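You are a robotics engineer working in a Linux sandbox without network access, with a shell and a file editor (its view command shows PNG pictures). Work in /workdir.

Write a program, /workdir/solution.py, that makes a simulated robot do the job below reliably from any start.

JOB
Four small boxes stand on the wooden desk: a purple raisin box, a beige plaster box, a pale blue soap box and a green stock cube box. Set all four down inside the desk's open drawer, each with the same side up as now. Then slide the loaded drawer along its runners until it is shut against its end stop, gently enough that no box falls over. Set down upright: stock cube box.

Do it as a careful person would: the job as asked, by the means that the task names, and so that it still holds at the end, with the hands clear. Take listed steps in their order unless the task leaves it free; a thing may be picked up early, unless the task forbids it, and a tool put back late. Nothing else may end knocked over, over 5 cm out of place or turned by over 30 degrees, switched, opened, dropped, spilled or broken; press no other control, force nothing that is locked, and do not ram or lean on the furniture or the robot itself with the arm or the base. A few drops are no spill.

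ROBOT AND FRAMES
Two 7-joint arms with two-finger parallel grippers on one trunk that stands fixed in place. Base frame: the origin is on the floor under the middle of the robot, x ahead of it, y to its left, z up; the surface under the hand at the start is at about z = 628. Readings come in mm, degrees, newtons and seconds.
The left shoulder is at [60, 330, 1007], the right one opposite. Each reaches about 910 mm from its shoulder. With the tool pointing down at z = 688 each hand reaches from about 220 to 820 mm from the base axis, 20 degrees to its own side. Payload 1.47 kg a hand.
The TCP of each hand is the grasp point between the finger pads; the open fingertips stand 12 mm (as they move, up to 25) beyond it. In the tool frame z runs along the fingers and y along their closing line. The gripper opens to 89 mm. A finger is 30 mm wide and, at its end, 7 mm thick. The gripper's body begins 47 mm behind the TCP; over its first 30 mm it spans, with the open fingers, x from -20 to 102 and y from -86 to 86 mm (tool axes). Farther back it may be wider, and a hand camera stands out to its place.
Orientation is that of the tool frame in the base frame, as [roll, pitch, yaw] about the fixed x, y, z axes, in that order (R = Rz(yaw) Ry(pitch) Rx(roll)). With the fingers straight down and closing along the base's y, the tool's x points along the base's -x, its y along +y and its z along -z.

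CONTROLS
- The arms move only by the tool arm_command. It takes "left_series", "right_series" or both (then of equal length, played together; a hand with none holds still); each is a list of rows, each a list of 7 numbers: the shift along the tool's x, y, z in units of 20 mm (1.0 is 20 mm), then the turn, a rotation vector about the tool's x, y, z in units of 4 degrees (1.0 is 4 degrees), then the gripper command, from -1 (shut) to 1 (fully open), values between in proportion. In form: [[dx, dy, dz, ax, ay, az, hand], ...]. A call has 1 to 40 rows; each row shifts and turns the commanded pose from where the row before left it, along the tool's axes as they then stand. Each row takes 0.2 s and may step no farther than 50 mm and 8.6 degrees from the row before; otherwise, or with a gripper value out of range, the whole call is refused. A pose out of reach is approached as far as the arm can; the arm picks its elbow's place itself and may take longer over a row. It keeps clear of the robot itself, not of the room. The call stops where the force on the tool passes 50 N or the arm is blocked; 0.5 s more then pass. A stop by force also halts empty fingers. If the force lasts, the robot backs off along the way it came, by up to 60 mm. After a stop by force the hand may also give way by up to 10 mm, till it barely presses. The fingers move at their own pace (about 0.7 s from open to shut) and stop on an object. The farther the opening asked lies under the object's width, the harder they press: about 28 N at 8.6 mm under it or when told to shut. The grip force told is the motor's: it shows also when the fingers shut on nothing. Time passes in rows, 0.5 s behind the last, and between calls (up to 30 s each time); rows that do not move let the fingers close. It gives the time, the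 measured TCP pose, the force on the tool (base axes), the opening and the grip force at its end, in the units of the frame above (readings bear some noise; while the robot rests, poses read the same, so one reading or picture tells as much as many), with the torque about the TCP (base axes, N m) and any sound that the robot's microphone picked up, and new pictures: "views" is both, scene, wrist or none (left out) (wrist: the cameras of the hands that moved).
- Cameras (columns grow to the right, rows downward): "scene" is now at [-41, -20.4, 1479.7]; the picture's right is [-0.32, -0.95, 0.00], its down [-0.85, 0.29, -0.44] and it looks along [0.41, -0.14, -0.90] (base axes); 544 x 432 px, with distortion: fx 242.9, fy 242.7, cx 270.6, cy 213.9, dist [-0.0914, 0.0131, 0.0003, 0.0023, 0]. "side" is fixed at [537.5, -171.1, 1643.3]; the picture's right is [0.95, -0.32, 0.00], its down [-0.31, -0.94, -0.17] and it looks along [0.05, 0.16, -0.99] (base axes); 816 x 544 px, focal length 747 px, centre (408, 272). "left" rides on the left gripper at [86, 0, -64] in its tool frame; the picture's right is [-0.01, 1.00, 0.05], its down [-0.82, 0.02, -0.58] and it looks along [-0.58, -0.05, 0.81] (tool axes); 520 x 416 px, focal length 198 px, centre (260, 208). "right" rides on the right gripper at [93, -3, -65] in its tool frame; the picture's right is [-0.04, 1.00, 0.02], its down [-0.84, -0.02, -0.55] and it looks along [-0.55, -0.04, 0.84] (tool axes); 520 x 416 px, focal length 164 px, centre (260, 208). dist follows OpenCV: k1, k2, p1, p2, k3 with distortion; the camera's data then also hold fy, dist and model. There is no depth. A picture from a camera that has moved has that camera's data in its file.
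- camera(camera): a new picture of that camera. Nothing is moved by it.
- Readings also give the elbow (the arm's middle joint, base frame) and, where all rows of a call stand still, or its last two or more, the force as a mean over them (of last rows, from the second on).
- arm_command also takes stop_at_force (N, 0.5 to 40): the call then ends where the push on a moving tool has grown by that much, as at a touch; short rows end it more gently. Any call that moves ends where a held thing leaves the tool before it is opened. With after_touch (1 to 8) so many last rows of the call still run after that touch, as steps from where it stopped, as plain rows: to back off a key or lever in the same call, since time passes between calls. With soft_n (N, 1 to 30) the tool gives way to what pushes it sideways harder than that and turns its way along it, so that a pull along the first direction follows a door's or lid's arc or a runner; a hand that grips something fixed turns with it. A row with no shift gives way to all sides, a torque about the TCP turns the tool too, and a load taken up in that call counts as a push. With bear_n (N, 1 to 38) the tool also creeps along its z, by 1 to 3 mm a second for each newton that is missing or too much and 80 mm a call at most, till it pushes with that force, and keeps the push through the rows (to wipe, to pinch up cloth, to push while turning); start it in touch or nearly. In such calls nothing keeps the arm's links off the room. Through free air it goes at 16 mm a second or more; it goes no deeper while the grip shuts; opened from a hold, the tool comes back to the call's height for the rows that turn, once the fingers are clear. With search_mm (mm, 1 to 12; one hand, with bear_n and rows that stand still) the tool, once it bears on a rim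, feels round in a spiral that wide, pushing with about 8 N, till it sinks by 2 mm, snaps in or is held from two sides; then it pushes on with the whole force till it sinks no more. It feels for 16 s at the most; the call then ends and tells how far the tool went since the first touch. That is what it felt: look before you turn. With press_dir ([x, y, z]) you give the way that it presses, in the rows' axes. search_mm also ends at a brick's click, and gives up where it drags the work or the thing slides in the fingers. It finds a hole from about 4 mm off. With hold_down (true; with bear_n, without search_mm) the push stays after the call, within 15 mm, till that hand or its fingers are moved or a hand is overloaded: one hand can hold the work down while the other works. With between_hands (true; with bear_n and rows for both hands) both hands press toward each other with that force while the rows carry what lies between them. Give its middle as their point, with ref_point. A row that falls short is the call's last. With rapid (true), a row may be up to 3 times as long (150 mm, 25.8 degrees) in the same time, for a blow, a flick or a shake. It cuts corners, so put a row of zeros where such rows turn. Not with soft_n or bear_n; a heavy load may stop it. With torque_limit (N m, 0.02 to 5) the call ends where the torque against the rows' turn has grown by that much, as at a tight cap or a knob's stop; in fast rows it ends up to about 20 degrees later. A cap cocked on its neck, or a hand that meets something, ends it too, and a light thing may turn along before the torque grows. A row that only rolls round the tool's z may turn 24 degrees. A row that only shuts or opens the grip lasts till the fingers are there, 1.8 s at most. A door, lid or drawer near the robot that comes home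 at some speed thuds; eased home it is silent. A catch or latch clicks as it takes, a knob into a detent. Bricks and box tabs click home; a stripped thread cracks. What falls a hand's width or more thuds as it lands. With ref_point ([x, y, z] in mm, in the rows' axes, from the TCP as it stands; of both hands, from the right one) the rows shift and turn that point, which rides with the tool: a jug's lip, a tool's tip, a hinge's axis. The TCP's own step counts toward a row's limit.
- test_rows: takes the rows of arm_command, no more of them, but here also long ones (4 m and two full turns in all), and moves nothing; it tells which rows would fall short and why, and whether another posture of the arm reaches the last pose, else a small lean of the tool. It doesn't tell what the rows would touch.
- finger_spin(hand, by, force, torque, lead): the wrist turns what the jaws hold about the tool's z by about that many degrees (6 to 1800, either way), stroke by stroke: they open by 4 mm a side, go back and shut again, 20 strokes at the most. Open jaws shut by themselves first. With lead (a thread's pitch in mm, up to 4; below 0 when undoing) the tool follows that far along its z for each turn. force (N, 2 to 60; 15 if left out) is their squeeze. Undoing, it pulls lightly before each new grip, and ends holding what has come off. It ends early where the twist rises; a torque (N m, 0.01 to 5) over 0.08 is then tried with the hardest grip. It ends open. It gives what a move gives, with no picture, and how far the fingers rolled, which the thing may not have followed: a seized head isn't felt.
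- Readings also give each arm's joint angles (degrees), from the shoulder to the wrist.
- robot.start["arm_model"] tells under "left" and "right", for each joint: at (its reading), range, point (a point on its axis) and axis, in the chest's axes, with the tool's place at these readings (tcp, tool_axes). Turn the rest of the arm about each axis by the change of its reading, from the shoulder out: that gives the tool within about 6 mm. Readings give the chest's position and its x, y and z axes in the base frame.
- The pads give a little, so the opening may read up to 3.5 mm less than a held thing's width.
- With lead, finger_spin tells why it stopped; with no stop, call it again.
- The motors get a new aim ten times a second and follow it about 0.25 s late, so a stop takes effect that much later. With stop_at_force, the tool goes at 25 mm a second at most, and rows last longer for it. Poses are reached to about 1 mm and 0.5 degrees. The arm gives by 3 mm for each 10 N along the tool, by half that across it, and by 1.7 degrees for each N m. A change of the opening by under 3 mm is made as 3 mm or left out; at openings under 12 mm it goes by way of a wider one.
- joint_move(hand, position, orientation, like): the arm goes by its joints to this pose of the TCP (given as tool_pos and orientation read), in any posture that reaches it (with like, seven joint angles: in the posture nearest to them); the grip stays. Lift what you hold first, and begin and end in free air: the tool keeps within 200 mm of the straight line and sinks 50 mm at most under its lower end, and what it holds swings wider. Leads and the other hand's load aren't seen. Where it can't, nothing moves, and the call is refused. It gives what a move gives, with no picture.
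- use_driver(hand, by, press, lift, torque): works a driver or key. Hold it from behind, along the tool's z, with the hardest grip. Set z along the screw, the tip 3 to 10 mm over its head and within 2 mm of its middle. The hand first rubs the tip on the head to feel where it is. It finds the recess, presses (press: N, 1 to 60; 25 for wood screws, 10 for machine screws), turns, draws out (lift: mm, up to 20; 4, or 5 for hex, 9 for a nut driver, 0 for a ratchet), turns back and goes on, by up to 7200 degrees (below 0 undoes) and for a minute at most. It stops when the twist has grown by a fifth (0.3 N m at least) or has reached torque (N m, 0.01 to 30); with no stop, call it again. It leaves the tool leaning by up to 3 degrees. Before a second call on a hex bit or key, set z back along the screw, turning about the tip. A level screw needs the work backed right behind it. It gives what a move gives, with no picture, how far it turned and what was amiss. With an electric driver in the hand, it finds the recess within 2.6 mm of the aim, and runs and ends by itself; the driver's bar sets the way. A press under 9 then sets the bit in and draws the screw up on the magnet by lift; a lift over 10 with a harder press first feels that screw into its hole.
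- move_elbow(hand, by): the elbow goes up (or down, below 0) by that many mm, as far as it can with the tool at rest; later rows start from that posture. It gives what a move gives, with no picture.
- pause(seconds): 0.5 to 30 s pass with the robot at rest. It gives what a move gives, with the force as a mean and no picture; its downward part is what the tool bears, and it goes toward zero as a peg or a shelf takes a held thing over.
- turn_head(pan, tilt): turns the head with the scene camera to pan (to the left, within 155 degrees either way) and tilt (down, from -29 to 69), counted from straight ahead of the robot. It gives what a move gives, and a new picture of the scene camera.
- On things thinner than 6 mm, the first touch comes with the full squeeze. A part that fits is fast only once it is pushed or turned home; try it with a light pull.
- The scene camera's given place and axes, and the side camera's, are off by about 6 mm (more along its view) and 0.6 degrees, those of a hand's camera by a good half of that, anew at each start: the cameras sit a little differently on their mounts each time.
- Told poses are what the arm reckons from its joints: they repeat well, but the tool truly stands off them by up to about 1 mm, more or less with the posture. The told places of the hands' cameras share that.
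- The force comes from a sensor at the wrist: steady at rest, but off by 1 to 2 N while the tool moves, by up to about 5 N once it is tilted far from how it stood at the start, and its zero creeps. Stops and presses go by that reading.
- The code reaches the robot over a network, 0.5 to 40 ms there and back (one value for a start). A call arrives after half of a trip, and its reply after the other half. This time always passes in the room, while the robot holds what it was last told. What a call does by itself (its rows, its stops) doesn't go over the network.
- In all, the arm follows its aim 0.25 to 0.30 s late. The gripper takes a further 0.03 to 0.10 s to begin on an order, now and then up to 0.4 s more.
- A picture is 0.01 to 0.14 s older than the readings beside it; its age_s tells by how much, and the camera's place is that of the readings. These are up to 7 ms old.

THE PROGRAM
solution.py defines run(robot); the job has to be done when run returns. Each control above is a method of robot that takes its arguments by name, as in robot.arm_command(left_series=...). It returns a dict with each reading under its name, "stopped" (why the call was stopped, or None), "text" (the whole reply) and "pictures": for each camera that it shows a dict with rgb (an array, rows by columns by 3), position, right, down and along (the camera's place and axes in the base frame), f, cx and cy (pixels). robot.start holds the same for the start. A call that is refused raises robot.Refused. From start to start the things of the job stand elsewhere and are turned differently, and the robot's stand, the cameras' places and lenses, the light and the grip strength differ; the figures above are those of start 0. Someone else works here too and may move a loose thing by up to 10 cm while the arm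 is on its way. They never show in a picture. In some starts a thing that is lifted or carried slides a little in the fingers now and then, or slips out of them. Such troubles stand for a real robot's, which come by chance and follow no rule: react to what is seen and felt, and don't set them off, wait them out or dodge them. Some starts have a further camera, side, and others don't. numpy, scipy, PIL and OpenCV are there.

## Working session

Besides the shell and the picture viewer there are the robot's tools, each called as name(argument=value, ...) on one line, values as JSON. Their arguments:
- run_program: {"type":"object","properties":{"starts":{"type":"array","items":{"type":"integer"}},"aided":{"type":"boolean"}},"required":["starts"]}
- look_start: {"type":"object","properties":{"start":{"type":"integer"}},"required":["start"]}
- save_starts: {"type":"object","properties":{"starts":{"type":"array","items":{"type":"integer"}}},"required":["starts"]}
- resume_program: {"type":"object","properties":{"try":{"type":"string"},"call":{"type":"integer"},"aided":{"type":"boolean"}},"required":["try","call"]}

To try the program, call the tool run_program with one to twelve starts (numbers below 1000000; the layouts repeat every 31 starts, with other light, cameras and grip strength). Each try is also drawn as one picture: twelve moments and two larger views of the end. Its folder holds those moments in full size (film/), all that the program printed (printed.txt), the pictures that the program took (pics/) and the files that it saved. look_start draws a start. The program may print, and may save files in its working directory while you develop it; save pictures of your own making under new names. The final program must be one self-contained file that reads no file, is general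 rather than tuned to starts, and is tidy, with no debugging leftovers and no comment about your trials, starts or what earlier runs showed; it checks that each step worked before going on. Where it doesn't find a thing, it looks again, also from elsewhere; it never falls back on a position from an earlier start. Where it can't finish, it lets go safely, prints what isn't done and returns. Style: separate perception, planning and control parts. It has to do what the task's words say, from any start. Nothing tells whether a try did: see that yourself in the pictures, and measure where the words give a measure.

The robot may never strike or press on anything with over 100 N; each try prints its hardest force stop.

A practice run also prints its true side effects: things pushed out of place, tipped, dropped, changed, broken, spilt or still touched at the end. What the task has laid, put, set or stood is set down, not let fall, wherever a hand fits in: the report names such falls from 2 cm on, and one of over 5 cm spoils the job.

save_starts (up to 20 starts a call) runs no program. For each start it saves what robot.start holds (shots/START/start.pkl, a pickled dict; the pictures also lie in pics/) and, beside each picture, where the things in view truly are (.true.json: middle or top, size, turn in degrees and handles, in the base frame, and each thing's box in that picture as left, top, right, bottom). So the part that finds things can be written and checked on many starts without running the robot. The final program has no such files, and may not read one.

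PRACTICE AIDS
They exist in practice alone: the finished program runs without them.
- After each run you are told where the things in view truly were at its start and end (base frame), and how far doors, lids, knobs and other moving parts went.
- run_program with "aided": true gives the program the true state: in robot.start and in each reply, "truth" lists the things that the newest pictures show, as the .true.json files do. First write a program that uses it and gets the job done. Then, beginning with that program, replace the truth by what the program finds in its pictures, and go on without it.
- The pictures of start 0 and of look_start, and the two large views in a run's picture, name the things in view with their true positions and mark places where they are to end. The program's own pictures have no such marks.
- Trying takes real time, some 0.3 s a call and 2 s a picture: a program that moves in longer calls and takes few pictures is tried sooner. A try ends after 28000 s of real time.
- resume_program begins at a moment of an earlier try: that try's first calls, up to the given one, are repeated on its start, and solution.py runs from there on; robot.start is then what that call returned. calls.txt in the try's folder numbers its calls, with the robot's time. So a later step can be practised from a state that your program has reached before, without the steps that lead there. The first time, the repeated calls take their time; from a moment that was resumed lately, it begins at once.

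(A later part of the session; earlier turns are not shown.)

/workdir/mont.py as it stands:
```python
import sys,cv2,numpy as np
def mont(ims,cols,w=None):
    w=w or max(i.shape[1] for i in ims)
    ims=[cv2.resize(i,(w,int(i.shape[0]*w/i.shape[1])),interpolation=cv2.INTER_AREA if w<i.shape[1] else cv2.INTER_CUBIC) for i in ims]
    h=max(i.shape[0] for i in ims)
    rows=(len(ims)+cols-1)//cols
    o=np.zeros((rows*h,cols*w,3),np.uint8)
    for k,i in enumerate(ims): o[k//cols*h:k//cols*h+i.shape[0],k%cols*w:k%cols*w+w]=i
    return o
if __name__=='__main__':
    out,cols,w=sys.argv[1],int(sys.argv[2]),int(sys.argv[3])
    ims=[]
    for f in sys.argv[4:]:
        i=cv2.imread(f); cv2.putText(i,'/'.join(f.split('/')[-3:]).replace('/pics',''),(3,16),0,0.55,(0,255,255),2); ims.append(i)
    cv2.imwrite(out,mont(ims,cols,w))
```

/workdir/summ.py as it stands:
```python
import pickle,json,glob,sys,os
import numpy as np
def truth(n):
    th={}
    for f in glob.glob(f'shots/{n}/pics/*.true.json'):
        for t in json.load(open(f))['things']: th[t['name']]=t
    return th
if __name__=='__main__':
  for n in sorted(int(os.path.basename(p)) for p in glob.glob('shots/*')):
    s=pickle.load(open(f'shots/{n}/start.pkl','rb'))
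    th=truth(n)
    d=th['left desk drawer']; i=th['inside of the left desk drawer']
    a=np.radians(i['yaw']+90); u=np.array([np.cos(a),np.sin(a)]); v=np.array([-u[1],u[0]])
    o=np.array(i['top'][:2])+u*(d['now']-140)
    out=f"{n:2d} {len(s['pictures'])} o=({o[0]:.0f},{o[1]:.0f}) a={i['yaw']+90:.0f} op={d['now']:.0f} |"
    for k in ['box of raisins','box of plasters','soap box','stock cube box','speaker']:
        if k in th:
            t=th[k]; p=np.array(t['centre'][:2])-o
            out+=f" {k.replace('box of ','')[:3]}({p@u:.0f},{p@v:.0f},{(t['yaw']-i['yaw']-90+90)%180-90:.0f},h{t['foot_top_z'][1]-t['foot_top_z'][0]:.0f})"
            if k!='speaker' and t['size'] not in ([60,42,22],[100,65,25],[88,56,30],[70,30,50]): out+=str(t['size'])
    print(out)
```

```bash
cd /workdir; ls runs/003_start0 runs/003_start0/pics; grep -v "^TEST {'stopped': None, 'text': 'every" runs/003_start0/printed.txt | head -48 | cut -c1-420
```

```text
runs/003_start0:
calls.txt
film
film.png
log.pkl
pics
printed.txt
solution.py

runs/003_start0/pics:
000_left.json
000_left.png
000_right.json
000_right.png
000_scene.json
000_scene.png
000_side.json
000_side.png
002_left.json
002_left.png
004_left.json
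004_left.png
006_left.json
006_left.png
009_left.json
009_left.png
011_left.json
011_left.png
013_left.json
013_left.png
017_left.json
017_left.png
022_right.json
022_right.png
024_right.json
024_right.png
026_right.json
026_right.png
028_right.json
028_right.png
031_right.json
031_right.png
033_right.json
033_right.png
038_right.json
038_right.png
038_scene.json
038_scene.png
039_side.json
039_side.png
043_side.json
043_side.png
047_side.json
047_side.png
/workdir/runs/003_start0 ['.link', 'solution.py', 'printed.txt', 'pics'] True 2 ['Refused', 'start']
1.1 [ 500.  100. 1000.] [500.6, 100.3, 999.3] [-180.0, 0.0, -180.0] [45.9, 4.3, -19.0, 106.8, 1.5, 69.2, -153.6] [122.0, 291.1, 1294.9] [0.0, 0.0, 0.1] None
t: 1.1
left_tool_pos: [500.6, 100.3, 999.3]
left_orientation: [-180.0, 0.0, -180.0]
left_force: [0.0, 0.0, 0.1]
left_torque: [0.01, 0.0, 0.0]
left_finger_gap: 88.8
left_grip_force: 0.0
left_joint angles: [45.9, 4.3, -19.0, 106.8, 1.5, 69.2, -153.6]
left_elbow: [122.0, 291.1, 1294.9]
right_tool_pos: [398.9, -236.2, 1071.0]
right_orientation: [180.0, 0.1, 179.9]
right_force: [0.1, 0.1, 0.2]
right_torque: [-0.02, 0.02, 0.01]
right_finger_gap: 88.8
right_grip_force: 0.1
right_joint angles: [64.2, -32.8, -36.3, 123.0, -18.8, 84.7, -145.6]
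right_elbow: [34.9, -453.9, 1275.9]
left joints allow a turn about the tool's z of: [20.0, -330.0]
chest position: [-0.1, -0.1, 1007.1]
chest axes: [[1.0, -0.0001, 0.0], [0.0001, 1.0, 0.0], [0.0, 0.0, 1.0]]
head pan, tilt: [-18.6, 64.1]
3.3 [600.  50. 950.] [598.7, 49.7, 951.0] [-179.9, 0.1, -180.0] [40.2, 28.5, -16.9, 82.3, 8.5, 70.3, -157.6] [209.9, 223.0, 1239.8] [0.0, 0.0, 0.4] None
5.4 [650.   0. 900.] [650.2, -0.4, 899.4] [-180.0, -0.2, 150.0] [20.8, 48.1, 15.6, 58.7, -12.0, 74.7, -175.5] [291.1, 227.0, 1164.9] [0.3, 0.1, -0.3] None
TEST {'stopped': None, 'text': 'left hand would fall short: row 3, 4, 5, 6, 7, 8 (row 3: joint 7 at its end (1 is at the shoulder); short by 5.0 mm and 3.0 degrees; another posture of the arm reaches the last pose)', 'left hand would fall short': 'row 3, 4, 5, 6, 7, 8 (row 3: joint 7 at its end (1 is at the shoulder); short by 5.0 mm and 3.0 degrees; another posture of the arm reaches the last pose)', 'pictures': {}}
6.9 [650. 100. 950.] [650.9, 33.3, 917.0] [179.9, 0.0, 130.5] [-7.4, 80.2, 102.5, 60.2, -87.5, 105.6, -175.3] [351.0, 316.0, 1067.8] [-0.2, -0.1, 0.4] None
TEST {'stopped': None, 'text': 'left hand would fall short: row 1, 2, 3, 4, 5, 6 (row 1: joint 7 at its end (1 is at the shoulder); short by 10.0 mm and 2.0 degrees; another posture of the arm reaches the last pose)', 'left hand would fall short': 'row 1, 2, 3, 4, 5, 6 (row 1: joint 7 at its end (1 is at the shoulder); short by 10.0 mm and 2.0 degrees; another posture of the arm reaches the last pose)', 'pictures': {
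7.8 [450. 100. 950.] [626.5, 42.2, 919.1] [179.9, -0.1, 126.1] [-12.0, 85.4, 110.3, 70.5, -92.6, 110.7, -175.0] [354.0, 342.0, 1048.2] [-0.2, -0.2, 0.1] None
TEST {'stopped': None, 'text': 'left hand would fall short: row 1, 2, 3, 4, 5, 6, 7, 8, 9, 10, 11, 12, 13, 14, 15 (row 1: joint 7 at its end (1 is at the shoulder); short by 13.0 mm and 8.0 degrees; another posture of the arm reaches the last pose)', 'left hand would fall short': 'row 1, 2, 3, 4, 5, 6, 7, 8, 9, 10, 11, 12, 13, 14, 15 (row 1: joint 7 at its end (1 is at the shoulder); short by 13.0 mm and 8.0 degrees;
8.6 [450. 100. 950.] [626.6, 42.0, 919.3] [179.9, -0.1, 126.1] [-11.9, 85.4, 110.3, 70.4, -92.6, 110.8, -175.0] [354.2, 342.0, 1049.1] [-0.1, -0.3, 0.0] None
TEST {'stopped': None, 'text': 'left hand would fall short: row 1, 2, 3, 4, 5 (row 1: joint 7 at its end (1 is at the shoulder); short by 28.0 mm and 6.0 degrees; another posture of the arm reaches the last pose)', 'left hand would fall short': 'row 1, 2, 3, 4, 5 (row 1: joint 7 at its end (1 is at the shoulder); short by 28.0 mm and 6.0 degrees; another posture of the arm reaches the last pose)', 'pictures': {}}
9.3 [450. 100. 950.] [618.4, 46.7, 920.0] [179.8, -0.1, 124.6] [-13.9, 85.7, 110.5, 73.8, -91.8, 111.0, -175.1] [354.1, 352.0, 1047.0] [-0.6, 0.1, 0.1] None
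TEST {'stopped': None, 'text': 'left hand would fall short: row 1, 2, 3, 4, 5, 6, 7 (row 1: joint 7 at its end (1 is at the shoulder); short by 9.0 mm and 2.0 degrees; another posture of the arm reaches the last pose)', 'left hand would fall short': 'row 1, 2, 3, 4, 5, 6, 7 (row 1: joint 7 at its end (1 is at the shoulder); short by 9.0 mm and 2.0 degrees; another posture of the arm reaches the last pose)', 'pictures
10.2 [450. 150. 780.] [601.4, 58.8, 905.4] [-179.5, 1.8, 121.4] [-21.3, 86.7, 108.0, 83.7, -88.2, 106.4, -175.3] [350.0, 388.8, 1040.1] [0.0, 0.0, 0.1] None
13.2 [ 450.  250. 1050.] [451.0, 249.6, 1048.9] [-179.7, 0.0, 134.9] [-53.7, 83.9, 131.6, 111.8, -64.9, 124.9, -156.6] [262.1, 539.1, 1073.1] [-0.2, -0.1, 0.0] None
14.5 [ 500. -200.  980.] [501.5, -201.0, 980.7] [-179.9, -0.1, 179.9] [71.0, -3.7, -53.5, 117.1, -3.4, 65.3, -160.9] [103.9, -332.1, 1301.1] [0.4, -0.3, -0.5] None
16.1 [ 480. -200.  850.] [479.6, -199.4, 849.3] [180.0, 0.1, 179.9] [67.8, 6.7, -50.8, 133.0, 7.5, 43.0, -168.2] [123.1, -283.0, 1294.0] [0.3, -0.1, 0.2] None
17.6 [ 340. -200.  850.] [339.6, -200.3, 850.1] [180.0, 0.1, 179.9] [64.3, -26.8, -41.7, 157.8, -24.9, 45.4, -136.1] [48.9, -433.0, 1285.9] [0.2, 0.0, -0.2] None
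TEST {'stopped': None, 'text': 'right hand would fall short: row 9, 10, 11, 12 (row 9: joint 2, 7 at its end (1 is at the shoulder); short by 4.0 mm and 3.0 degrees; another posture of the arm reaches the last pose)', 'right hand would fall short': 'row 9, 10, 11, 12 (row 9: joint 2, 7 at its end (1 is at the shoulder); short by 4.0 mm and 3.0 degrees; another posture of the arm reaches the last pose)', 'pictures': {
20.0 [ 400. -300.  850.] [380.5, -269.6, 851.4] [-179.1, -0.2, -118.7] [95.0, -83.6, -72.9, 148.6, -72.9, 93.6, -176.3] [135.0, -613.9, 1055.1] [0.2, 0.0, -0.1] stopped in row 9 (right hand): the arm was blocked (forearm on something outside); the commanded pose is now the measured one
TEST {'stopped': None, 'text': 'right hand would fall short: row 2, 3, 4, 5, 6, 7, 8 (row 2: joint 2, 7 at its end (1 is at the shoulder); short by 38.0 mm and 4.0 degrees; another posture of the arm reaches the last pose)', 'right hand would fall short': 'row 2, 3, 4, 5, 6, 7, 8 (row 2: joint 2, 7 at its end (1 is at the shoulder); short by 38.0 mm and 4.0 degrees; another posture of the arm reaches the last pose)',
20.8 [ 650. -250. 1000.] [380.5, -273.5, 851.6] [-178.5, -1.2, -119.1] [95.3, -83.7, -72.7, 148.5, -73.3, 94.7, -175.8] [137.0, -614.0, 1054.8] [-0.1, 0.2, 0.0] stopped in row 1 (right hand): the arm was blocked; the commanded pose is now the measured one
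TEST {'stopped': None, 'text': 'right hand would fall short: row 9 (row 9: joint 1 at its end (1 is at the shoulder); short by 19.0 mm and 4.0 degrees; no clear posture reaches the last pose from here; it does with the tool turned by [18.0, -21.0, -11.0] degrees about the base axes)', 'right hand would fall short': 'row 9 (row 9: joint 1 at its end (1 is at the shoulder); short by 19.0 mm and 4.0 degrees; no clear po
24.0 [ 600. -150. 1000.] [585.5, -159.3, 989.2] [179.1, -28.0, -175.9] [174.5, -64.4, -102.6, 35.7, -48.6, 127.7, -146.2] [332.9, -305.0, 1123.1] [0.2, 0.4, -0.2] None
27.3 [ 600. -170. 1150.] [601.3, -169.5, 1149.9] [179.5, 44.6, 179.8] [115.9, -52.4, -61.2, 112.4, -83.7, 75.2, -116.0] [196.1, -504.9, 1205.9] [0.8, 0.7, 0.2] None
29.2 [ 680. -150. 1200.] [679.9, -150.2, 1199.8] [-61.5, 89.6, -61.4] [118.4, -49.3, -75.3, 118.4, -142.8, 59.5, -80.9] [206.0, -494.0, 1208.1] [1.1, 0.9, 0.5] None
30.6 [ 680. -150. 1200.] [679.8, -150.1, 1200.1] [109.1, 89.8, 109.2] [118.5, -49.5, -75.1, 118.3, -142.4, 59.5, -80.7] [207.0, -493.8, 1206.9] [0.8, 1.4, 0.1] None
```

View /workdir/runs/003_start0/film.png

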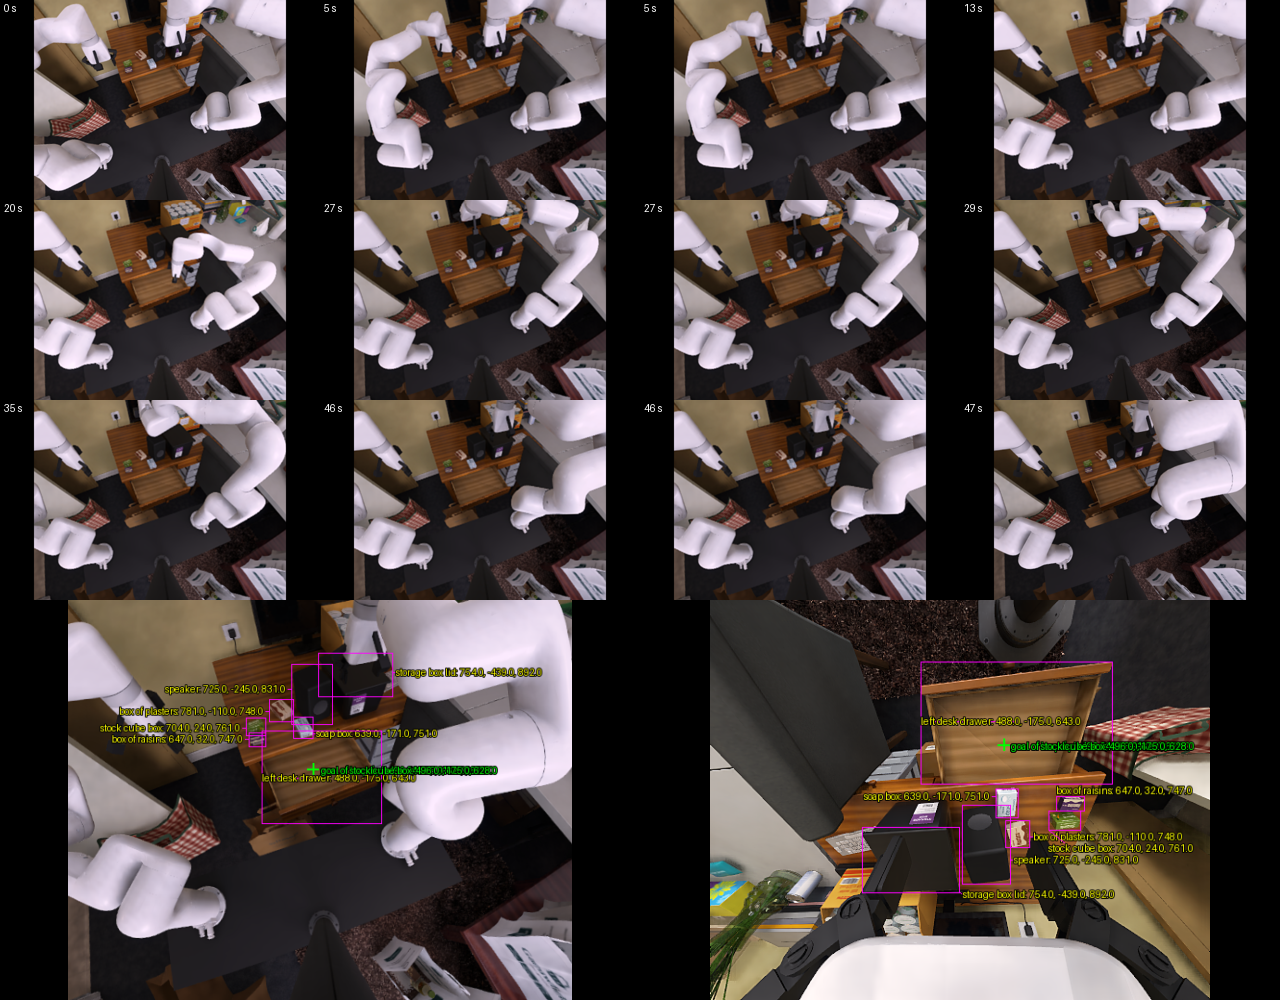

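```bash
cd /workdir; P=runs/003_start0/pics; python3 mont.py v/a.png 2 816 $P/039_side.png $P/043_side.png $P/047_side.png $P/038_scene.png; python3 mont.py v/b.png 3 640 $P/00{2,4,6}_left.png $P/02{2,4,6}_right.png
```

```text
(no output)
```

View /workdir/v/a.png

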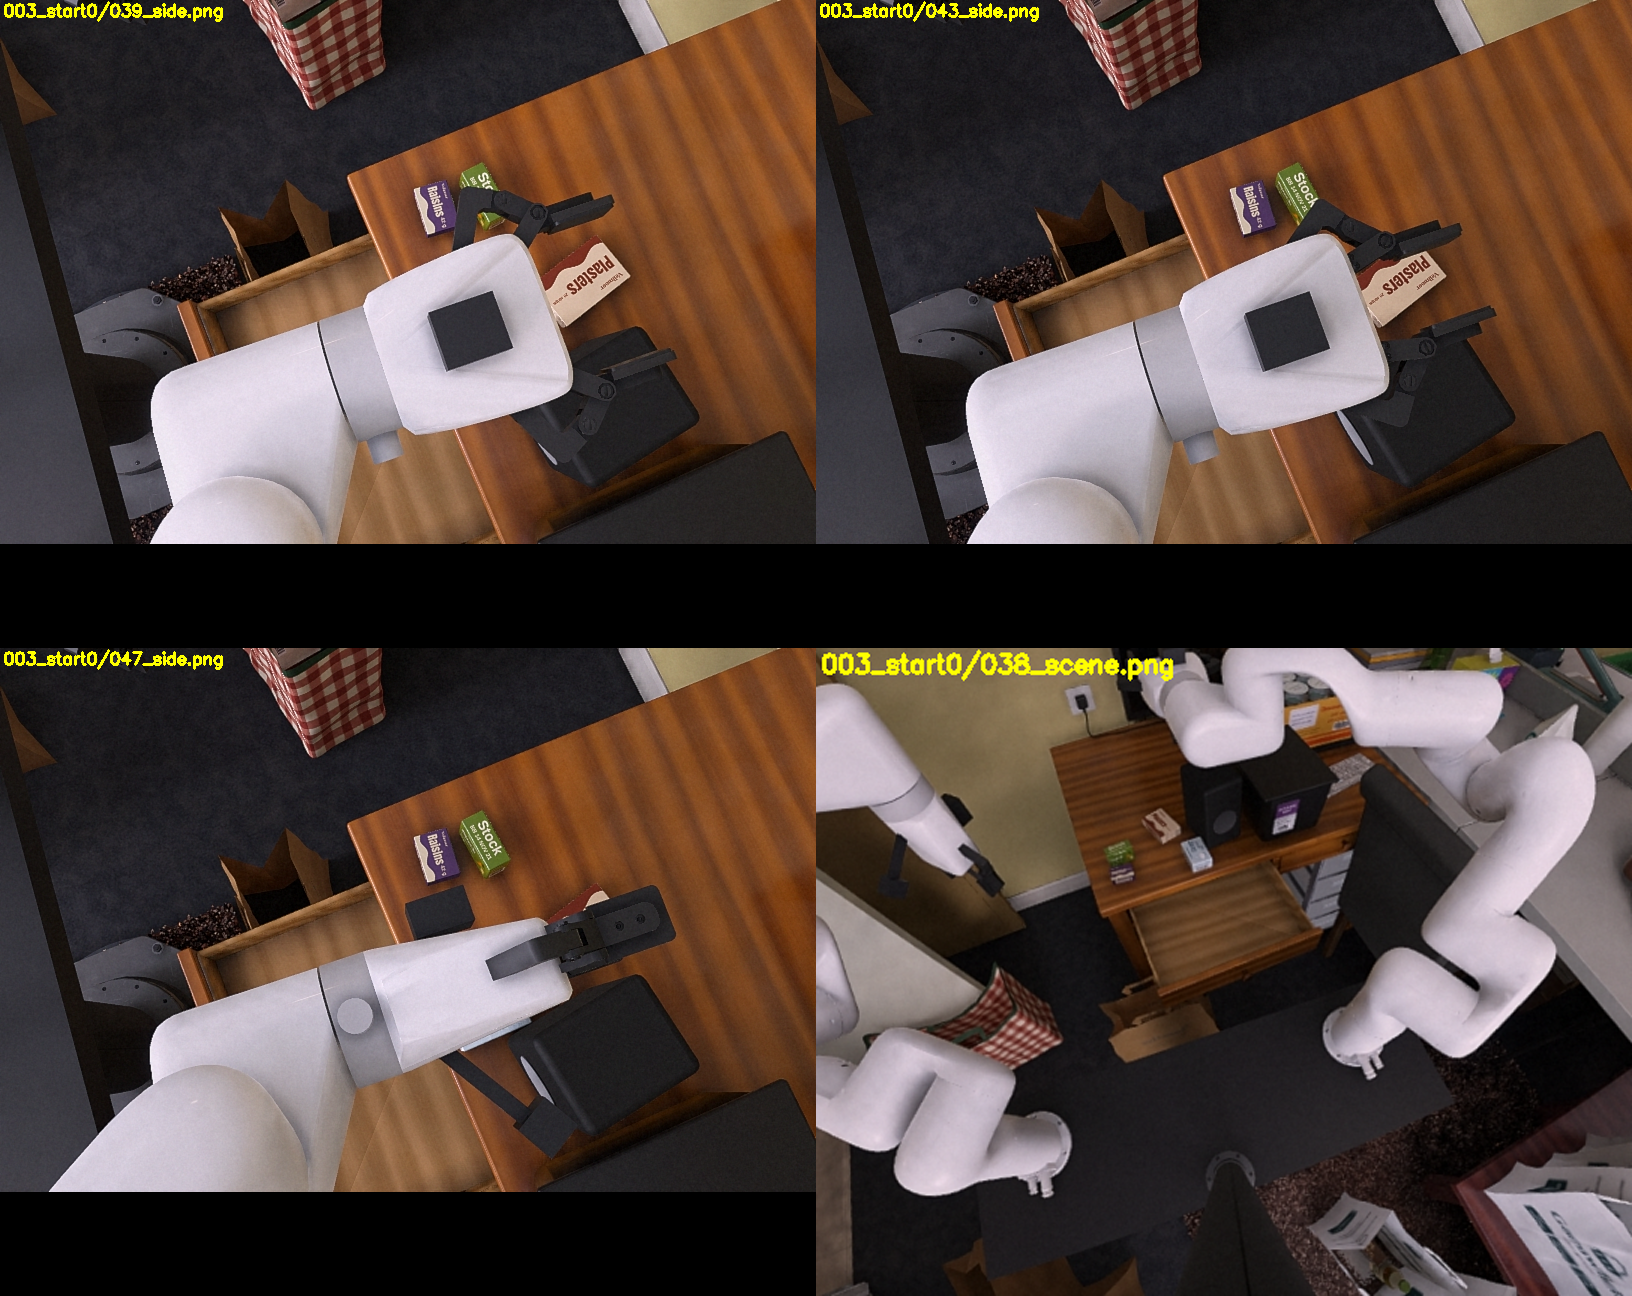

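View /workdir/v/b.png

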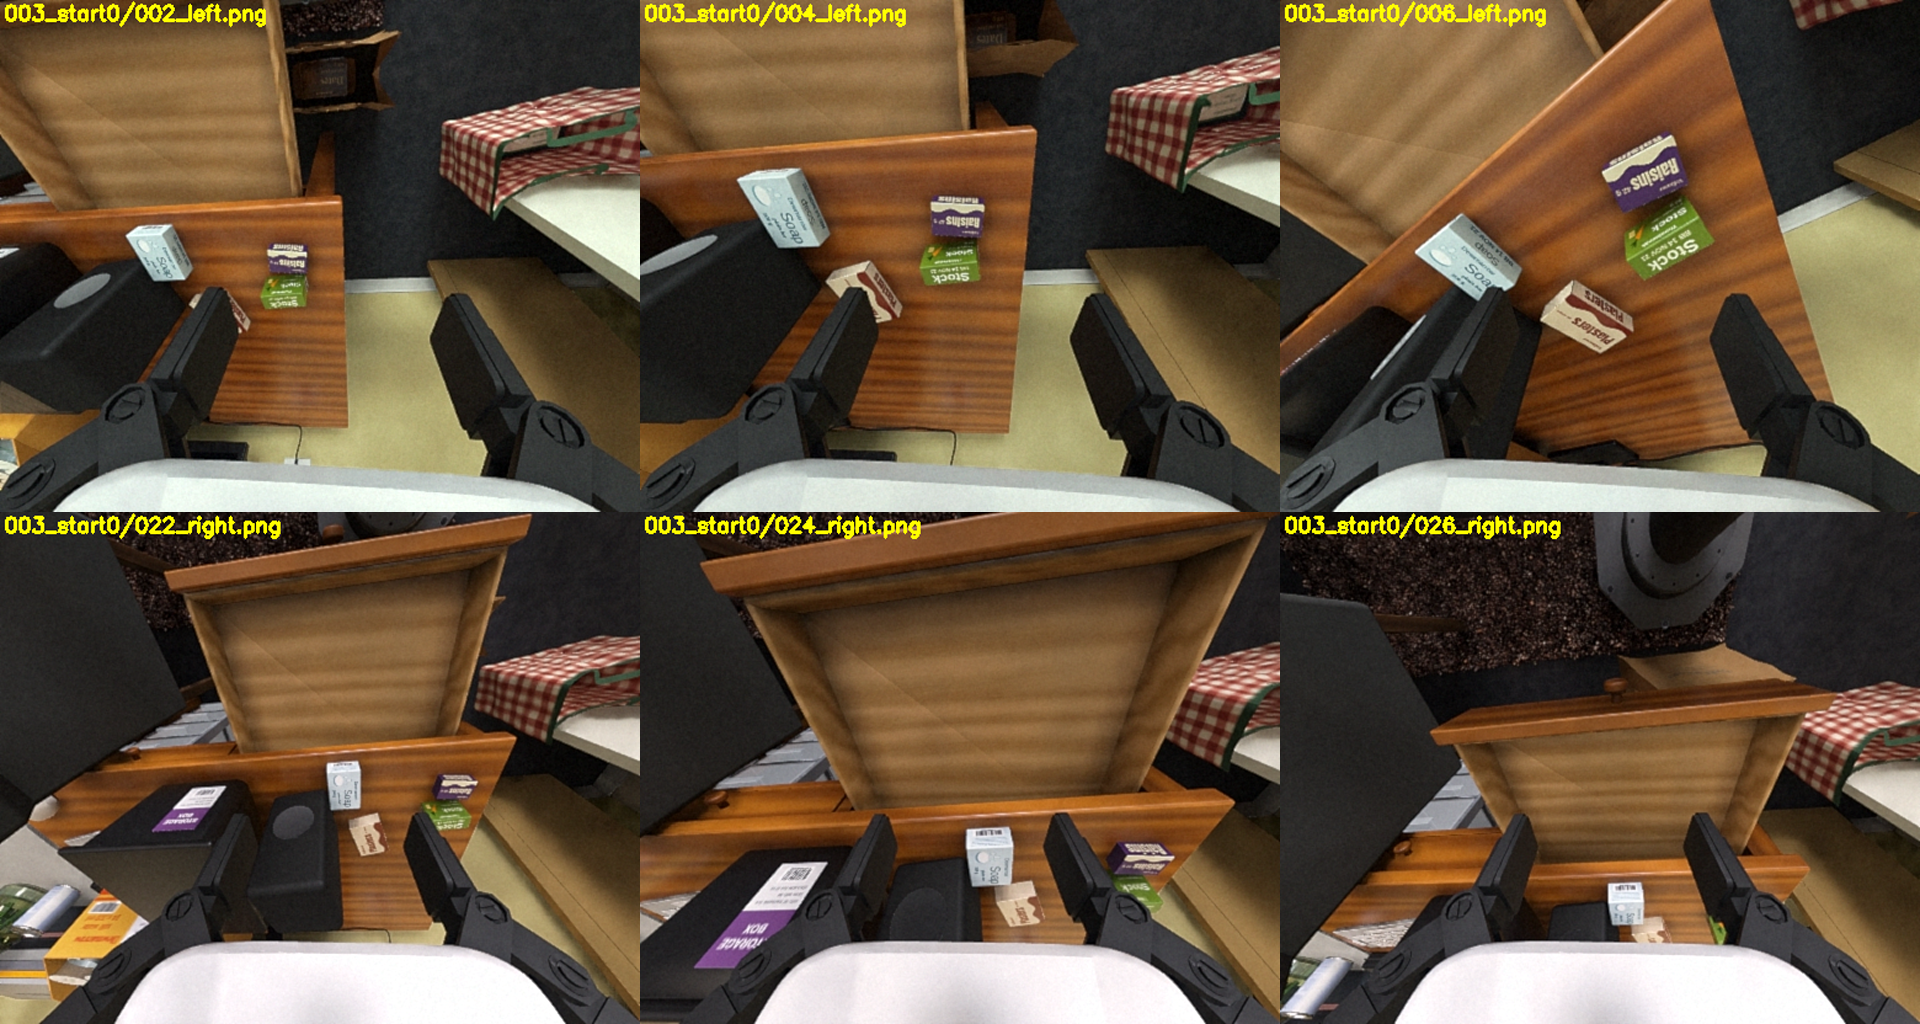

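```bash
cd /workdir; cat > meas.py <<'E'
import pickle,numpy as np,cv2
from scipy.spatial.transform import Rotation as Ro
def proj(p,X):
    d=X-np.array(p['position']); z=d@p['along']; x=d@p['right']/z; y=d@p['down']/z
    if 'dist' in p:
        k1,k2,p1,p2,k3=p['dist']; r=x*x+y*y; s=1+k1*r+k2*r*r+k3*r**3
        x,y=x*s+2*p1*x*y+p2*(r+2*x*x),y*s+p1*(r+2*y*y)+2*p2*x*y
    o=np.stack([x*p['f']+p['cx'],y*p.get('fy',p['f'])+p['cy']],-1); o[z<1]=-1e4
    return o
def rect(p,o,a,b,ra,rb,s=2.5,step=20,gamma=0.6):
    A,B=np.meshgrid(np.arange(ra[0],ra[1],1/s),np.arange(rb[0],rb[1],1/s))
    uv=proj(p,o+A[...,None]*a+B[...,None]*b).astype(np.float32)-.5
    im=cv2.remap(p['rgb'][...,::-1].copy(),uv[...,0],uv[...,1],cv2.INTER_CUBIC)
    im=(255*(im/255.)**gamma).astype(np.uint8); g=im.copy()
    for x in range(-(-ra[0]//step)*step,ra[1],step):
        X=int((x-ra[0])*s); cv2.line(g,(X,0),(X,9999),(255,255,0),1); cv2.putText(im,str(x),(X-12,12),0,.38,(0,255,255),1)
    for y in range(-(-rb[0]//step)*step,rb[1],step):
        Y=int((y-rb[0])*s); cv2.line(g,(0,Y),(9999,Y),(255,255,0),1); cv2.putText(im,str(y),(0,Y+3),0,.38,(0,255,255),1)
    return cv2.addWeighted(im,.7,g,.3,0)
if __name__=='__main__':
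    st,log=pickle.load(open('runs/003_start0/log.pkl','rb'))
    ims=[]
    for i,r in enumerate(log):
        if 'side' in r['pictures']:
            q=log[i-1]; R=Ro.from_euler('xyz',q['right_orientation'],degrees=True).as_matrix(); o=np.array(q['right_tool_pos'])
            print(q['right_finger_gap'],R.round(2),R.T@(r['pictures']['side']['position']-o))
            b=R[:,1] if abs(R[2,1])<.5 else R[:,0]
            ims.append(rect(r['pictures']['side'],o,b,R[:,2],(-120,130),(-310,50)))
    cv2.imwrite('v/a.png',np.hstack(ims))
E
python3 meas.py
```

```text
88.8 [[ 0.   -0.    1.  ]
 [-0.01  1.    0.  ]
 [-1.   -0.01  0.  ]] [-443.83696982  -23.3734841  -140.95830754]
44.3 [[-0. -0.  1.]
 [ 0.  1.  0.]
 [-1.  0. -0.]] [-443.09887127  -19.29435332 -142.85534013]
88.8 [[-0.   -0.    1.  ]
 [-1.   -0.01 -0.  ]
 [ 0.01 -1.    0.  ]] [  23.61653115 -442.88241562 -142.42652629]
```

View /workdir/v/a.png

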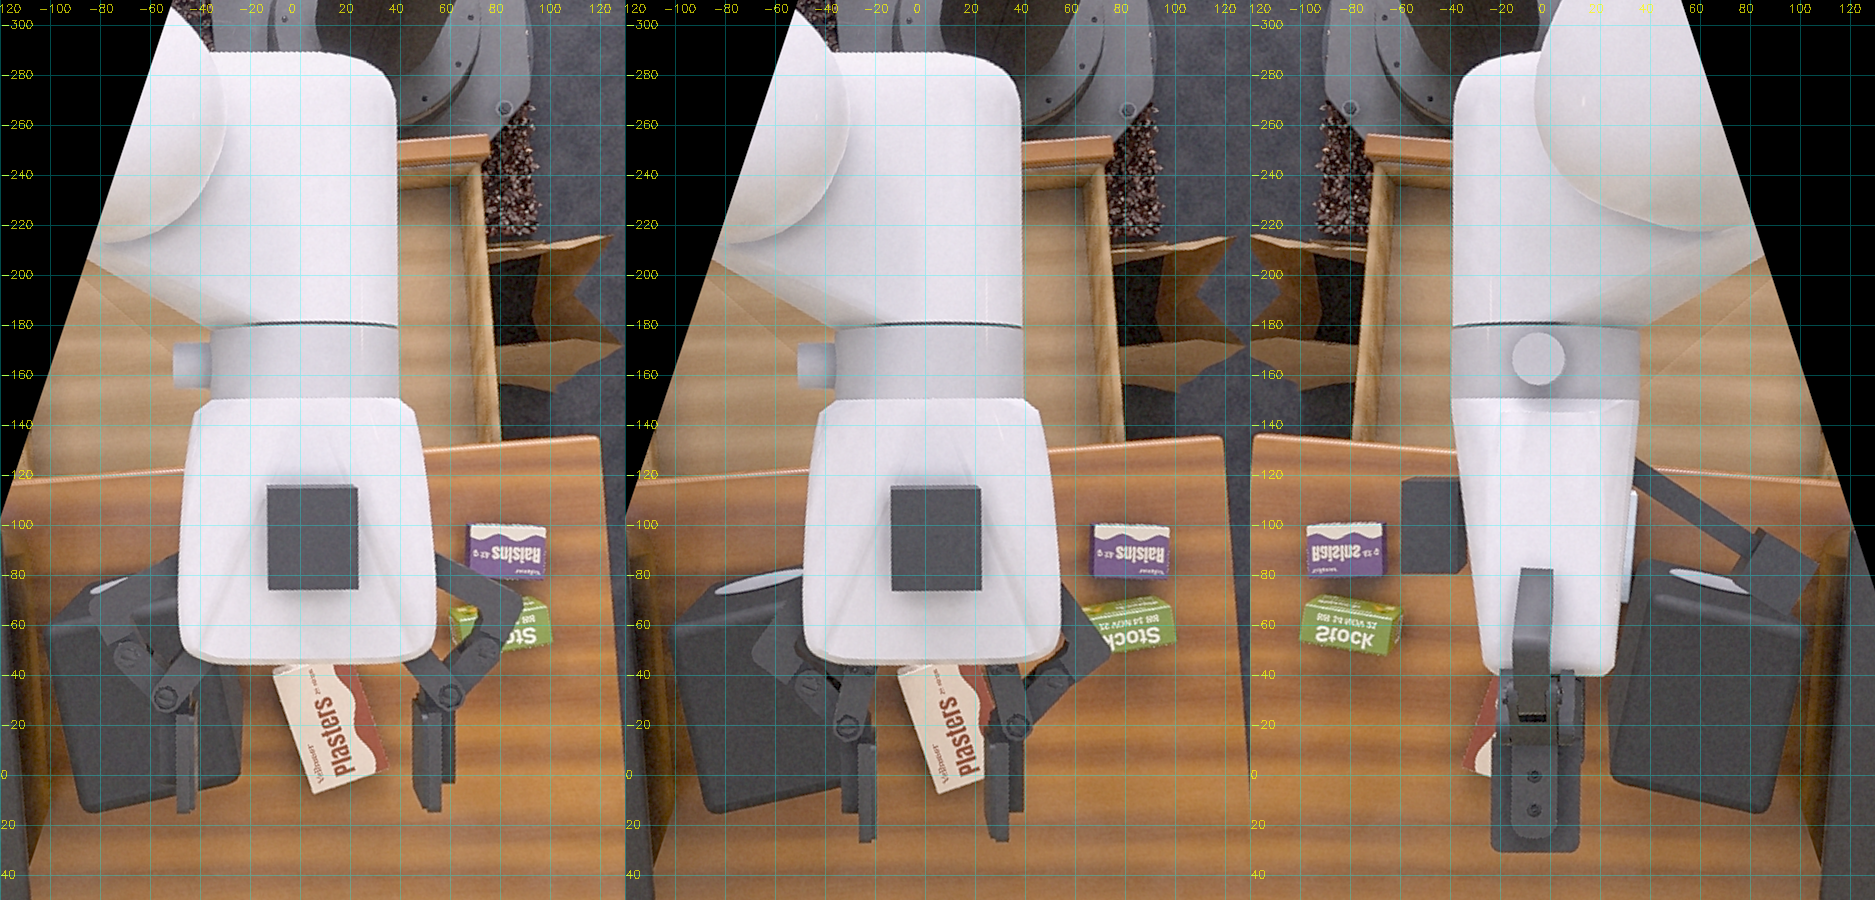

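```bash
cd /workdir; cat > meas2.py <<'E'
from meas import *
from summ import truth
def frame(th):
    d=th['left desk drawer']; i=th['inside of the left desk drawer']
    h=np.array(d['handles'][0]); v=np.array(i['top'])-h
    a=.5*(np.radians(i['yaw']+90)+np.arctan2(v[1],v[0])); u=np.array([np.cos(a),np.sin(a),0]); v=np.array([-u[1],u[0],0])
    o=np.array(i['top'])+u*(d['now']-140)+[0,0,108]
    return o,u,v,d['now']
if __name__=='__main__':
    st,log=pickle.load(open('runs/003_start0/log.pkl','rb'))
    o,u,v,now=frame(truth(0)); z=np.array([0,0,1.])
    P=[p for r in log for c,p in r['pictures'].items() if c in('left','right')]
    ims=[rect(P[1],o,u,v,(-100,300),(-20,330),s=1.6),rect(P[7],o-z*35,u,v,(-380,20),(-20,330),s=1.6),rect(P[9],o-z*35,u,v,(-380,20),(-20,330),s=1.6)]
    ims2=[]
    for n,zz in((11,0),(3,0)):
        s=pickle.load(open(f'shots/{n}/start.pkl','rb')); o,u,v,now=frame(truth(n))
        ims2.append(rect(s['pictures']['side'],o-u*(now+38),v,-z,(-300,300),(-20,180),s=1.6))
    cv2.imwrite('v/a.png',np.vstack([np.hstack(ims),np.hstack(ims2)]))
E
python3 meas2.py
```

```text
(no output)
```

View /workdir/v/a.png

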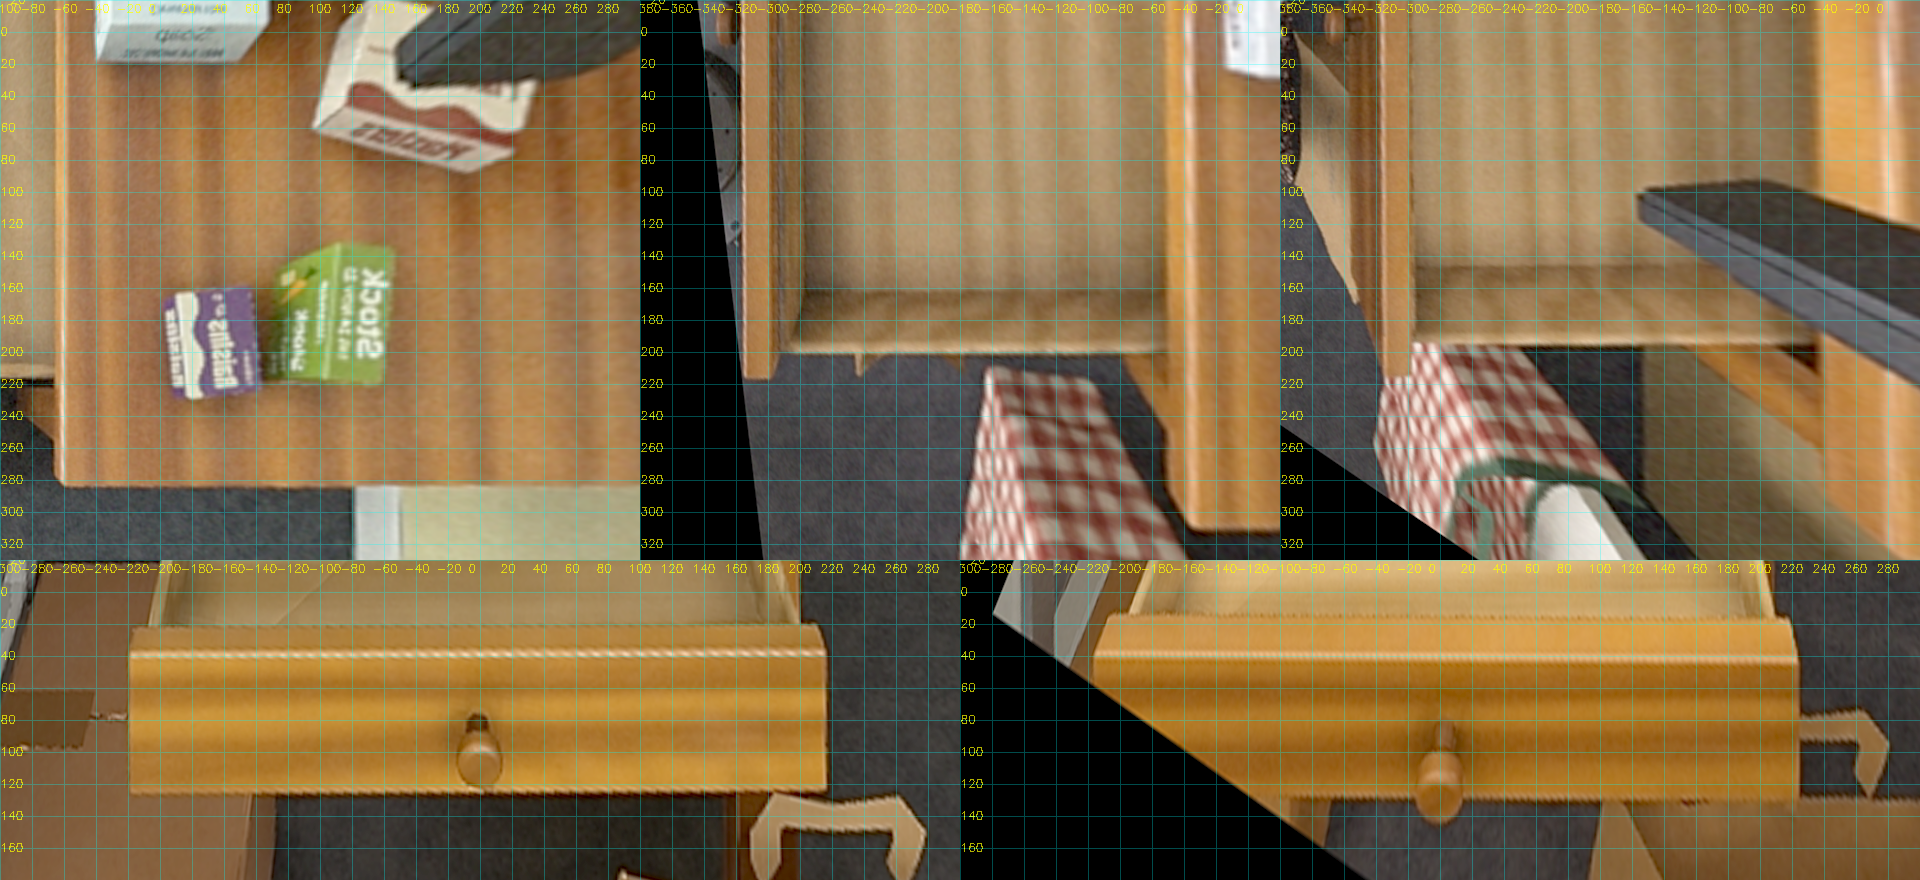

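```bash
cd /workdir; mkdir -p src; cat > src/a_geom.py <<'E'
"""Put four small boxes into the desk's open drawer and slide the drawer shut.

The file has five parts: geometry and models, perception, planning, control, and the job.
Lengths are in mm and angles in radians, unless a name says otherwise.

The desk frame has its origin on the desk's top, at the front edge over the middle of the
drawer; its x runs toward the back of the desk, y to the left and z up.
"""
import itertools
from dataclasses import dataclass, field, replace

import cv2
import numpy as np
from scipy import ndimage
from scipy.spatial.transform import Rotation

# ======================================================================================
# Geometry and models
# ======================================================================================

HANDS = ("left", "right")
DEG = np.pi / 180
X, Y, Z = np.eye(3)


def other(hand):
    return HANDS[1 - HANDS.index(hand)]


def shift(x=0.0, y=0.0, z=0.0):
    """A translation as a 4 x 4 pose; arrays give a stack of poses."""
    offset = np.stack(np.broadcast_arrays(x, y, z), -1)
    pose = np.tile(np.eye(4), offset.shape[:-1] + (1, 1))
    pose[..., :3, 3] = offset
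    return pose


def turn(axis, angle):
    """A rotation about a unit axis as a 4 x 4 pose; an array gives a stack of poses."""
    k = np.zeros((4, 4))
    k[:3, :3] = [[0, -axis[2], axis[1]], [axis[2], 0, -axis[0]], [-axis[1], axis[0], 0]]
    angle = np.asarray(angle, float)[..., None, None]
    return np.eye(4) + np.sin(angle) * k + (1 - np.cos(angle)) * (k @ k)


def make_pose(position, rotation):
    pose = np.eye(4)
    pose[:3, :3], pose[:3, 3] = rotation, position
    return pose


def level_pose(x, y, z, yaw):
    return shift(x, y, z) @ turn(Z, yaw)


def inverse(pose):
    return np.linalg.inv(pose)


def apply(pose, points):
    """Points (n, 3) carried by one pose or by a stack of poses."""
    return points @ np.swapaxes(pose[..., :3, :3], -1, -2) + pose[..., None, :3, 3]


def norm(vectors):
    return np.sqrt(np.einsum("...i,...i->...", vectors, vectors))


def rotation_vector(matrix):
    return Rotation.from_matrix(matrix).as_rotvec()


def between(start, end, steps):
    """Poses evenly along the straight way from start (left out) to end."""
    share = np.arange(1, steps + 1)[:, None] / steps
    poses = shift(*(start[:3, 3] + share * (end[:3, 3] - start[:3, 3])).T)
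    swing = rotation_vector(start[:3, :3].T @ end[:3, :3])
    poses[:, :3, :3] = start[:3, :3] @ Rotation.from_rotvec(share * swing).as_matrix()
    return poses


def grid(*axes):
    """Every combination of the given values, as one flat array for each axis."""
    return [a.ravel() for a in np.meshgrid(*axes, indexing="ij")]


CORNERS = np.array(list(itertools.product((-1.0, 1.0), repeat=3)))


@dataclass
class Block:
    """A cuboid, by the pose of its middle and its half sizes."""
    pose: np.ndarray
    half: np.ndarray

    @staticmethod
    def spanning(frame, xs, ys, zs):
        ends = np.array([xs, ys, zs], float)
        return Block(frame @ shift(*ends.mean(1)), np.abs(ends[:, 1] - ends[:, 0]) / 2)

    def local(self, points):
        return (points - self.pose[:3, 3]) @ self.pose[:3, :3]

    def at(self, shares):
        """Points given in shares (-1 to 1) of the half sizes."""
        return apply(self.pose, shares * self.half)

    def grown(self, by):
        return Block(self.pose, self.half + by)

    def distance(self, points):
        over = np.abs(self.local(points)) - self.half
        deepest = np.maximum(np.maximum(over[..., 0], over[..., 1]), over[..., 2])
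        return norm(np.maximum(over, 0)) + np.minimum(deepest, 0)

    def hides(self, eye, points):
        """Which of the points the block hides from the eye."""
        start = self.local(eye)
        ray = self.local(points) - start + 1e-9
        one, two = (-self.half - start) / ray, (self.half - start) / ray
        enter, leave = np.minimum(one, two).max(-1), np.maximum(one, two).min(-1)
        return (enter < leave) & (enter < 1) & (leave > 0)


class Arm:
    """Kinematics of one arm. All methods take stacks of postures or poses."""

    LIMIT_MARGIN = 7 * DEG

    def __init__(self, model, chest):
        self.rest = np.radians(model["at"])
        self.low, self.high = np.radians(model["range"]).T
        self.points = apply(chest, np.array(model["point"], float))
        axes = np.array(model["axis"], float) @ chest[:3, :3].T
        self.axes = axes / norm(axes)[:, None]
        tool_axes = Rotation.from_matrix(np.array(model["tool_axes"]).T).as_matrix()
        self.rest_tool = chest @ make_pose(model["tcp"], tool_axes)
        self.shoulder = self.points[0]

    def links(self, q):
        """The motion of each link away from the rest posture."""
        frames, frame = [], np.eye(4)
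        for i, (point, axis) in enumerate(zip(self.points, self.axes)):
            step = turn(axis, q[..., i] - self.rest[i])
            step[..., :3, 3] = point - step[..., :3, :3] @ point
            frame = frame @ step
            frames.append(frame)
        return frames

    def tool(self, q):
        return self.links(q)[-1] @ self.rest_tool
E
cat > t1.py <<'E'
exec(open('src/a_geom.py').read())
import pickle
np.set_printoptions(precision=1,suppress=True,linewidth=200)
st,log=pickle.load(open('runs/003_start0/log.pkl','rb'))
chest=make_pose(st['chest position'],np.array(st['chest axes']).T)
A={h:Arm(st['arm_model'][h],chest) for h in HANDS}
def pose(r,h): return make_pose(r[h+'_tool_pos'],Rotation.from_euler('xyz',r[h+'_orientation'],degrees=True).as_matrix())
def step(a,q,T):
    for _ in range(5):
        F=a.links(q); t=F[-1]@a.rest_tool
        J=np.array([np.r_[np.cross(f[:3,:3]@ax,t[:3,3]-apply(f,p[None])[0])/300,f[:3,:3]@ax] for f,p,ax in zip(F,a.points,a.axes)]).T
        e=np.r_[(T[:3,3]-t[:3,3])/300,rotation_vector(T[:3,:3]@t[:3,:3].T)]
        q=q+J.T@np.linalg.solve(J@J.T+1e-4*np.eye(6),e)
    return q
prev=st
for r in log:
    if 't' not in r: continue
    for h in HANDS:
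        q0=np.radians(prev[h+'_joint angles']); q1=np.radians(r[h+'_joint angles'])
        if np.abs(q0-q1).max()>.1:
            q=q0
            for T in between(pose(prev,h),pose(r,h),20): q=step(A[h],q,T)
            print(h[0],A[h].tool(q1)[:3,3]-r[h+'_tool_pos'],np.degrees(q1),np.degrees(q-q1))
    prev=r
for h in HANDS:
    a=A[h]; F=a.links(np.zeros(7))
    for f,p,ax in zip(F,a.points,a.axes): print(apply(f,p[None])[0]-a.shoulder,f[:3,:3]@ax)
    print(a.tool(np.zeros(7)))
E
python3 t1.py
```

```text
l [-0.4 -0.1 -0.2] [  45.9    4.3  -19.   106.8    1.5   69.2 -153.6] [ 0.4  0.  -0.4 -0.   0.  -0.  -0. ]
l [0.2 0.4 0.7] [  40.2   28.5  -16.9   82.3    8.5   70.3 -157.6] [ 0.9  0.2 -1.1  0.   0.6 -0.  -0.3]
l [-0.1 -1.   0.9] [  20.8   48.1   15.6   58.7  -12.    74.7 -175.5] [ 13.9  -0.5 -25.5   0.2  19.6  -0.4  -8.6]
l [-0.4 -0.9  0. ] [  -7.4   80.2  102.5   60.2  -87.5  105.6 -175.3] [ 22.6 -36.9 -83.3   4.7  73.9 -31.7 -21. ]
l [ 0.2 -0.1  0.5] [ -12.    85.4  110.3   70.5  -92.6  110.7 -175. ] [-1.4 -4.4 -6.2 -0.   6.5 -4.4 -0.1]
l [ 0.3 -0.  -0.5] [ -21.3   86.7  108.    83.7  -88.2  106.4 -175.3] [ 1.   2.8  3.2  0.1 -3.3  2.8  0. ]
l [-0.1 -0.3  0.4] [ -53.7   83.9  131.6  111.8  -64.9  124.9 -156.6] [-0.   0.1 -0.   0.  -0.   0.   0. ]
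r [-0.2 -0.2 -0. ] [  71.    -3.7  -53.5  117.1   -3.4   65.3 -160.9] [ 0.9 -0.  -0.8 -0.  -0.  -0.  -0. ]
r [-0.4 -0.7  0.1] [  67.8    6.7  -50.8  133.     7.5   43.  -168.2] [ 2.1  0.4 -2.1 -0.   0.8 -0.  -0.6]
r [0.4 0.2 0.5] [  64.3  -26.8  -41.7  157.8  -24.9   45.4 -136.1] [-2.3  0.9  2.4  0.1  1.8 -0.5 -1.4]
r [-0.4 -0.6 -0.1] [  95.   -83.6  -72.9  148.6  -72.9   93.6 -176.3] [-24.7  50.6  12.    4.8  33.9 -42.9 -24.3]
r [-0.  -0.2  0. ] [ 174.5  -64.4 -102.6   35.7  -48.6  127.7 -146.2] [-0.2 -0.2  0.7  0.2 -0.5  0.   0.2]
r [-0.5  0.2  0.3] [ 115.9  -52.4  -61.2  112.4  -83.7   75.2 -116. ] [-3.9  5.5 -1.2  0.2  4.6 -5.8 -0.7]
r [-0.1 -0.7 -0.1] [ 118.4  -49.3  -75.3  118.4 -142.8   59.5  -80.9] [ 0.1 -0.1 -0.  -0.1 -0.1 -0.  -0. ]
r [-0.7  0.5  0. ] [ 108.3  -19.2  -79.8  114.4 -134.7   40.6 -149.1] [ 0.1  0.4 -0.3 -0.1 -0.1 -0.3  0.3]
r [ 0.  -0.4  0.3] [ 103.1  -33.3  -69.    99.6  -30.9   92.9 -144.4] [-0.5  0.7 -0.1  0.1  0.6 -0.4 -0.5]
[-0.  0.  0.] [ 0.  0. -1.]
[-0.  0.  0.] [ 0.  1. -0.]
[  0.   0. 293.] [ 0.  0. -1.]
[ 52.5  -0.1 293. ] [0. 1. 0.]
[-25.    0.  635.5] [-0.  0. -1.]
[-25.    0.  635.5] [0. 1. 0.]
[-101.    -0.1  732.4] [-0. -0. -1.]
[[  -1.    -0.     0.   -40.9]
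 [   0.    -1.     0.   329.8]
 [   0.     0.     1.  1889.3]
 [   0.     0.     0.     1. ]]
[-0.  0.  0.] [0. 0. 1.]
[-0. -0.  0.] [0. 1. 0.]
[  0.   0. 293.] [0. 0. 1.]
[ 52.6   0.  293. ] [0. 1. 0.]
[-24.8  -0.  635.5] [0. 0. 1.]
[-24.8  -0.  635.5] [0. 1. 0.]
[-100.8    0.1  732.5] [0. 0. 1.]
[[  -1.    -0.     0.   -40.9]
 [   0.    -1.     0.  -330. ]
 [   0.     0.     1.  1889.4]
 [   0.     0.     0.     1. ]]
```

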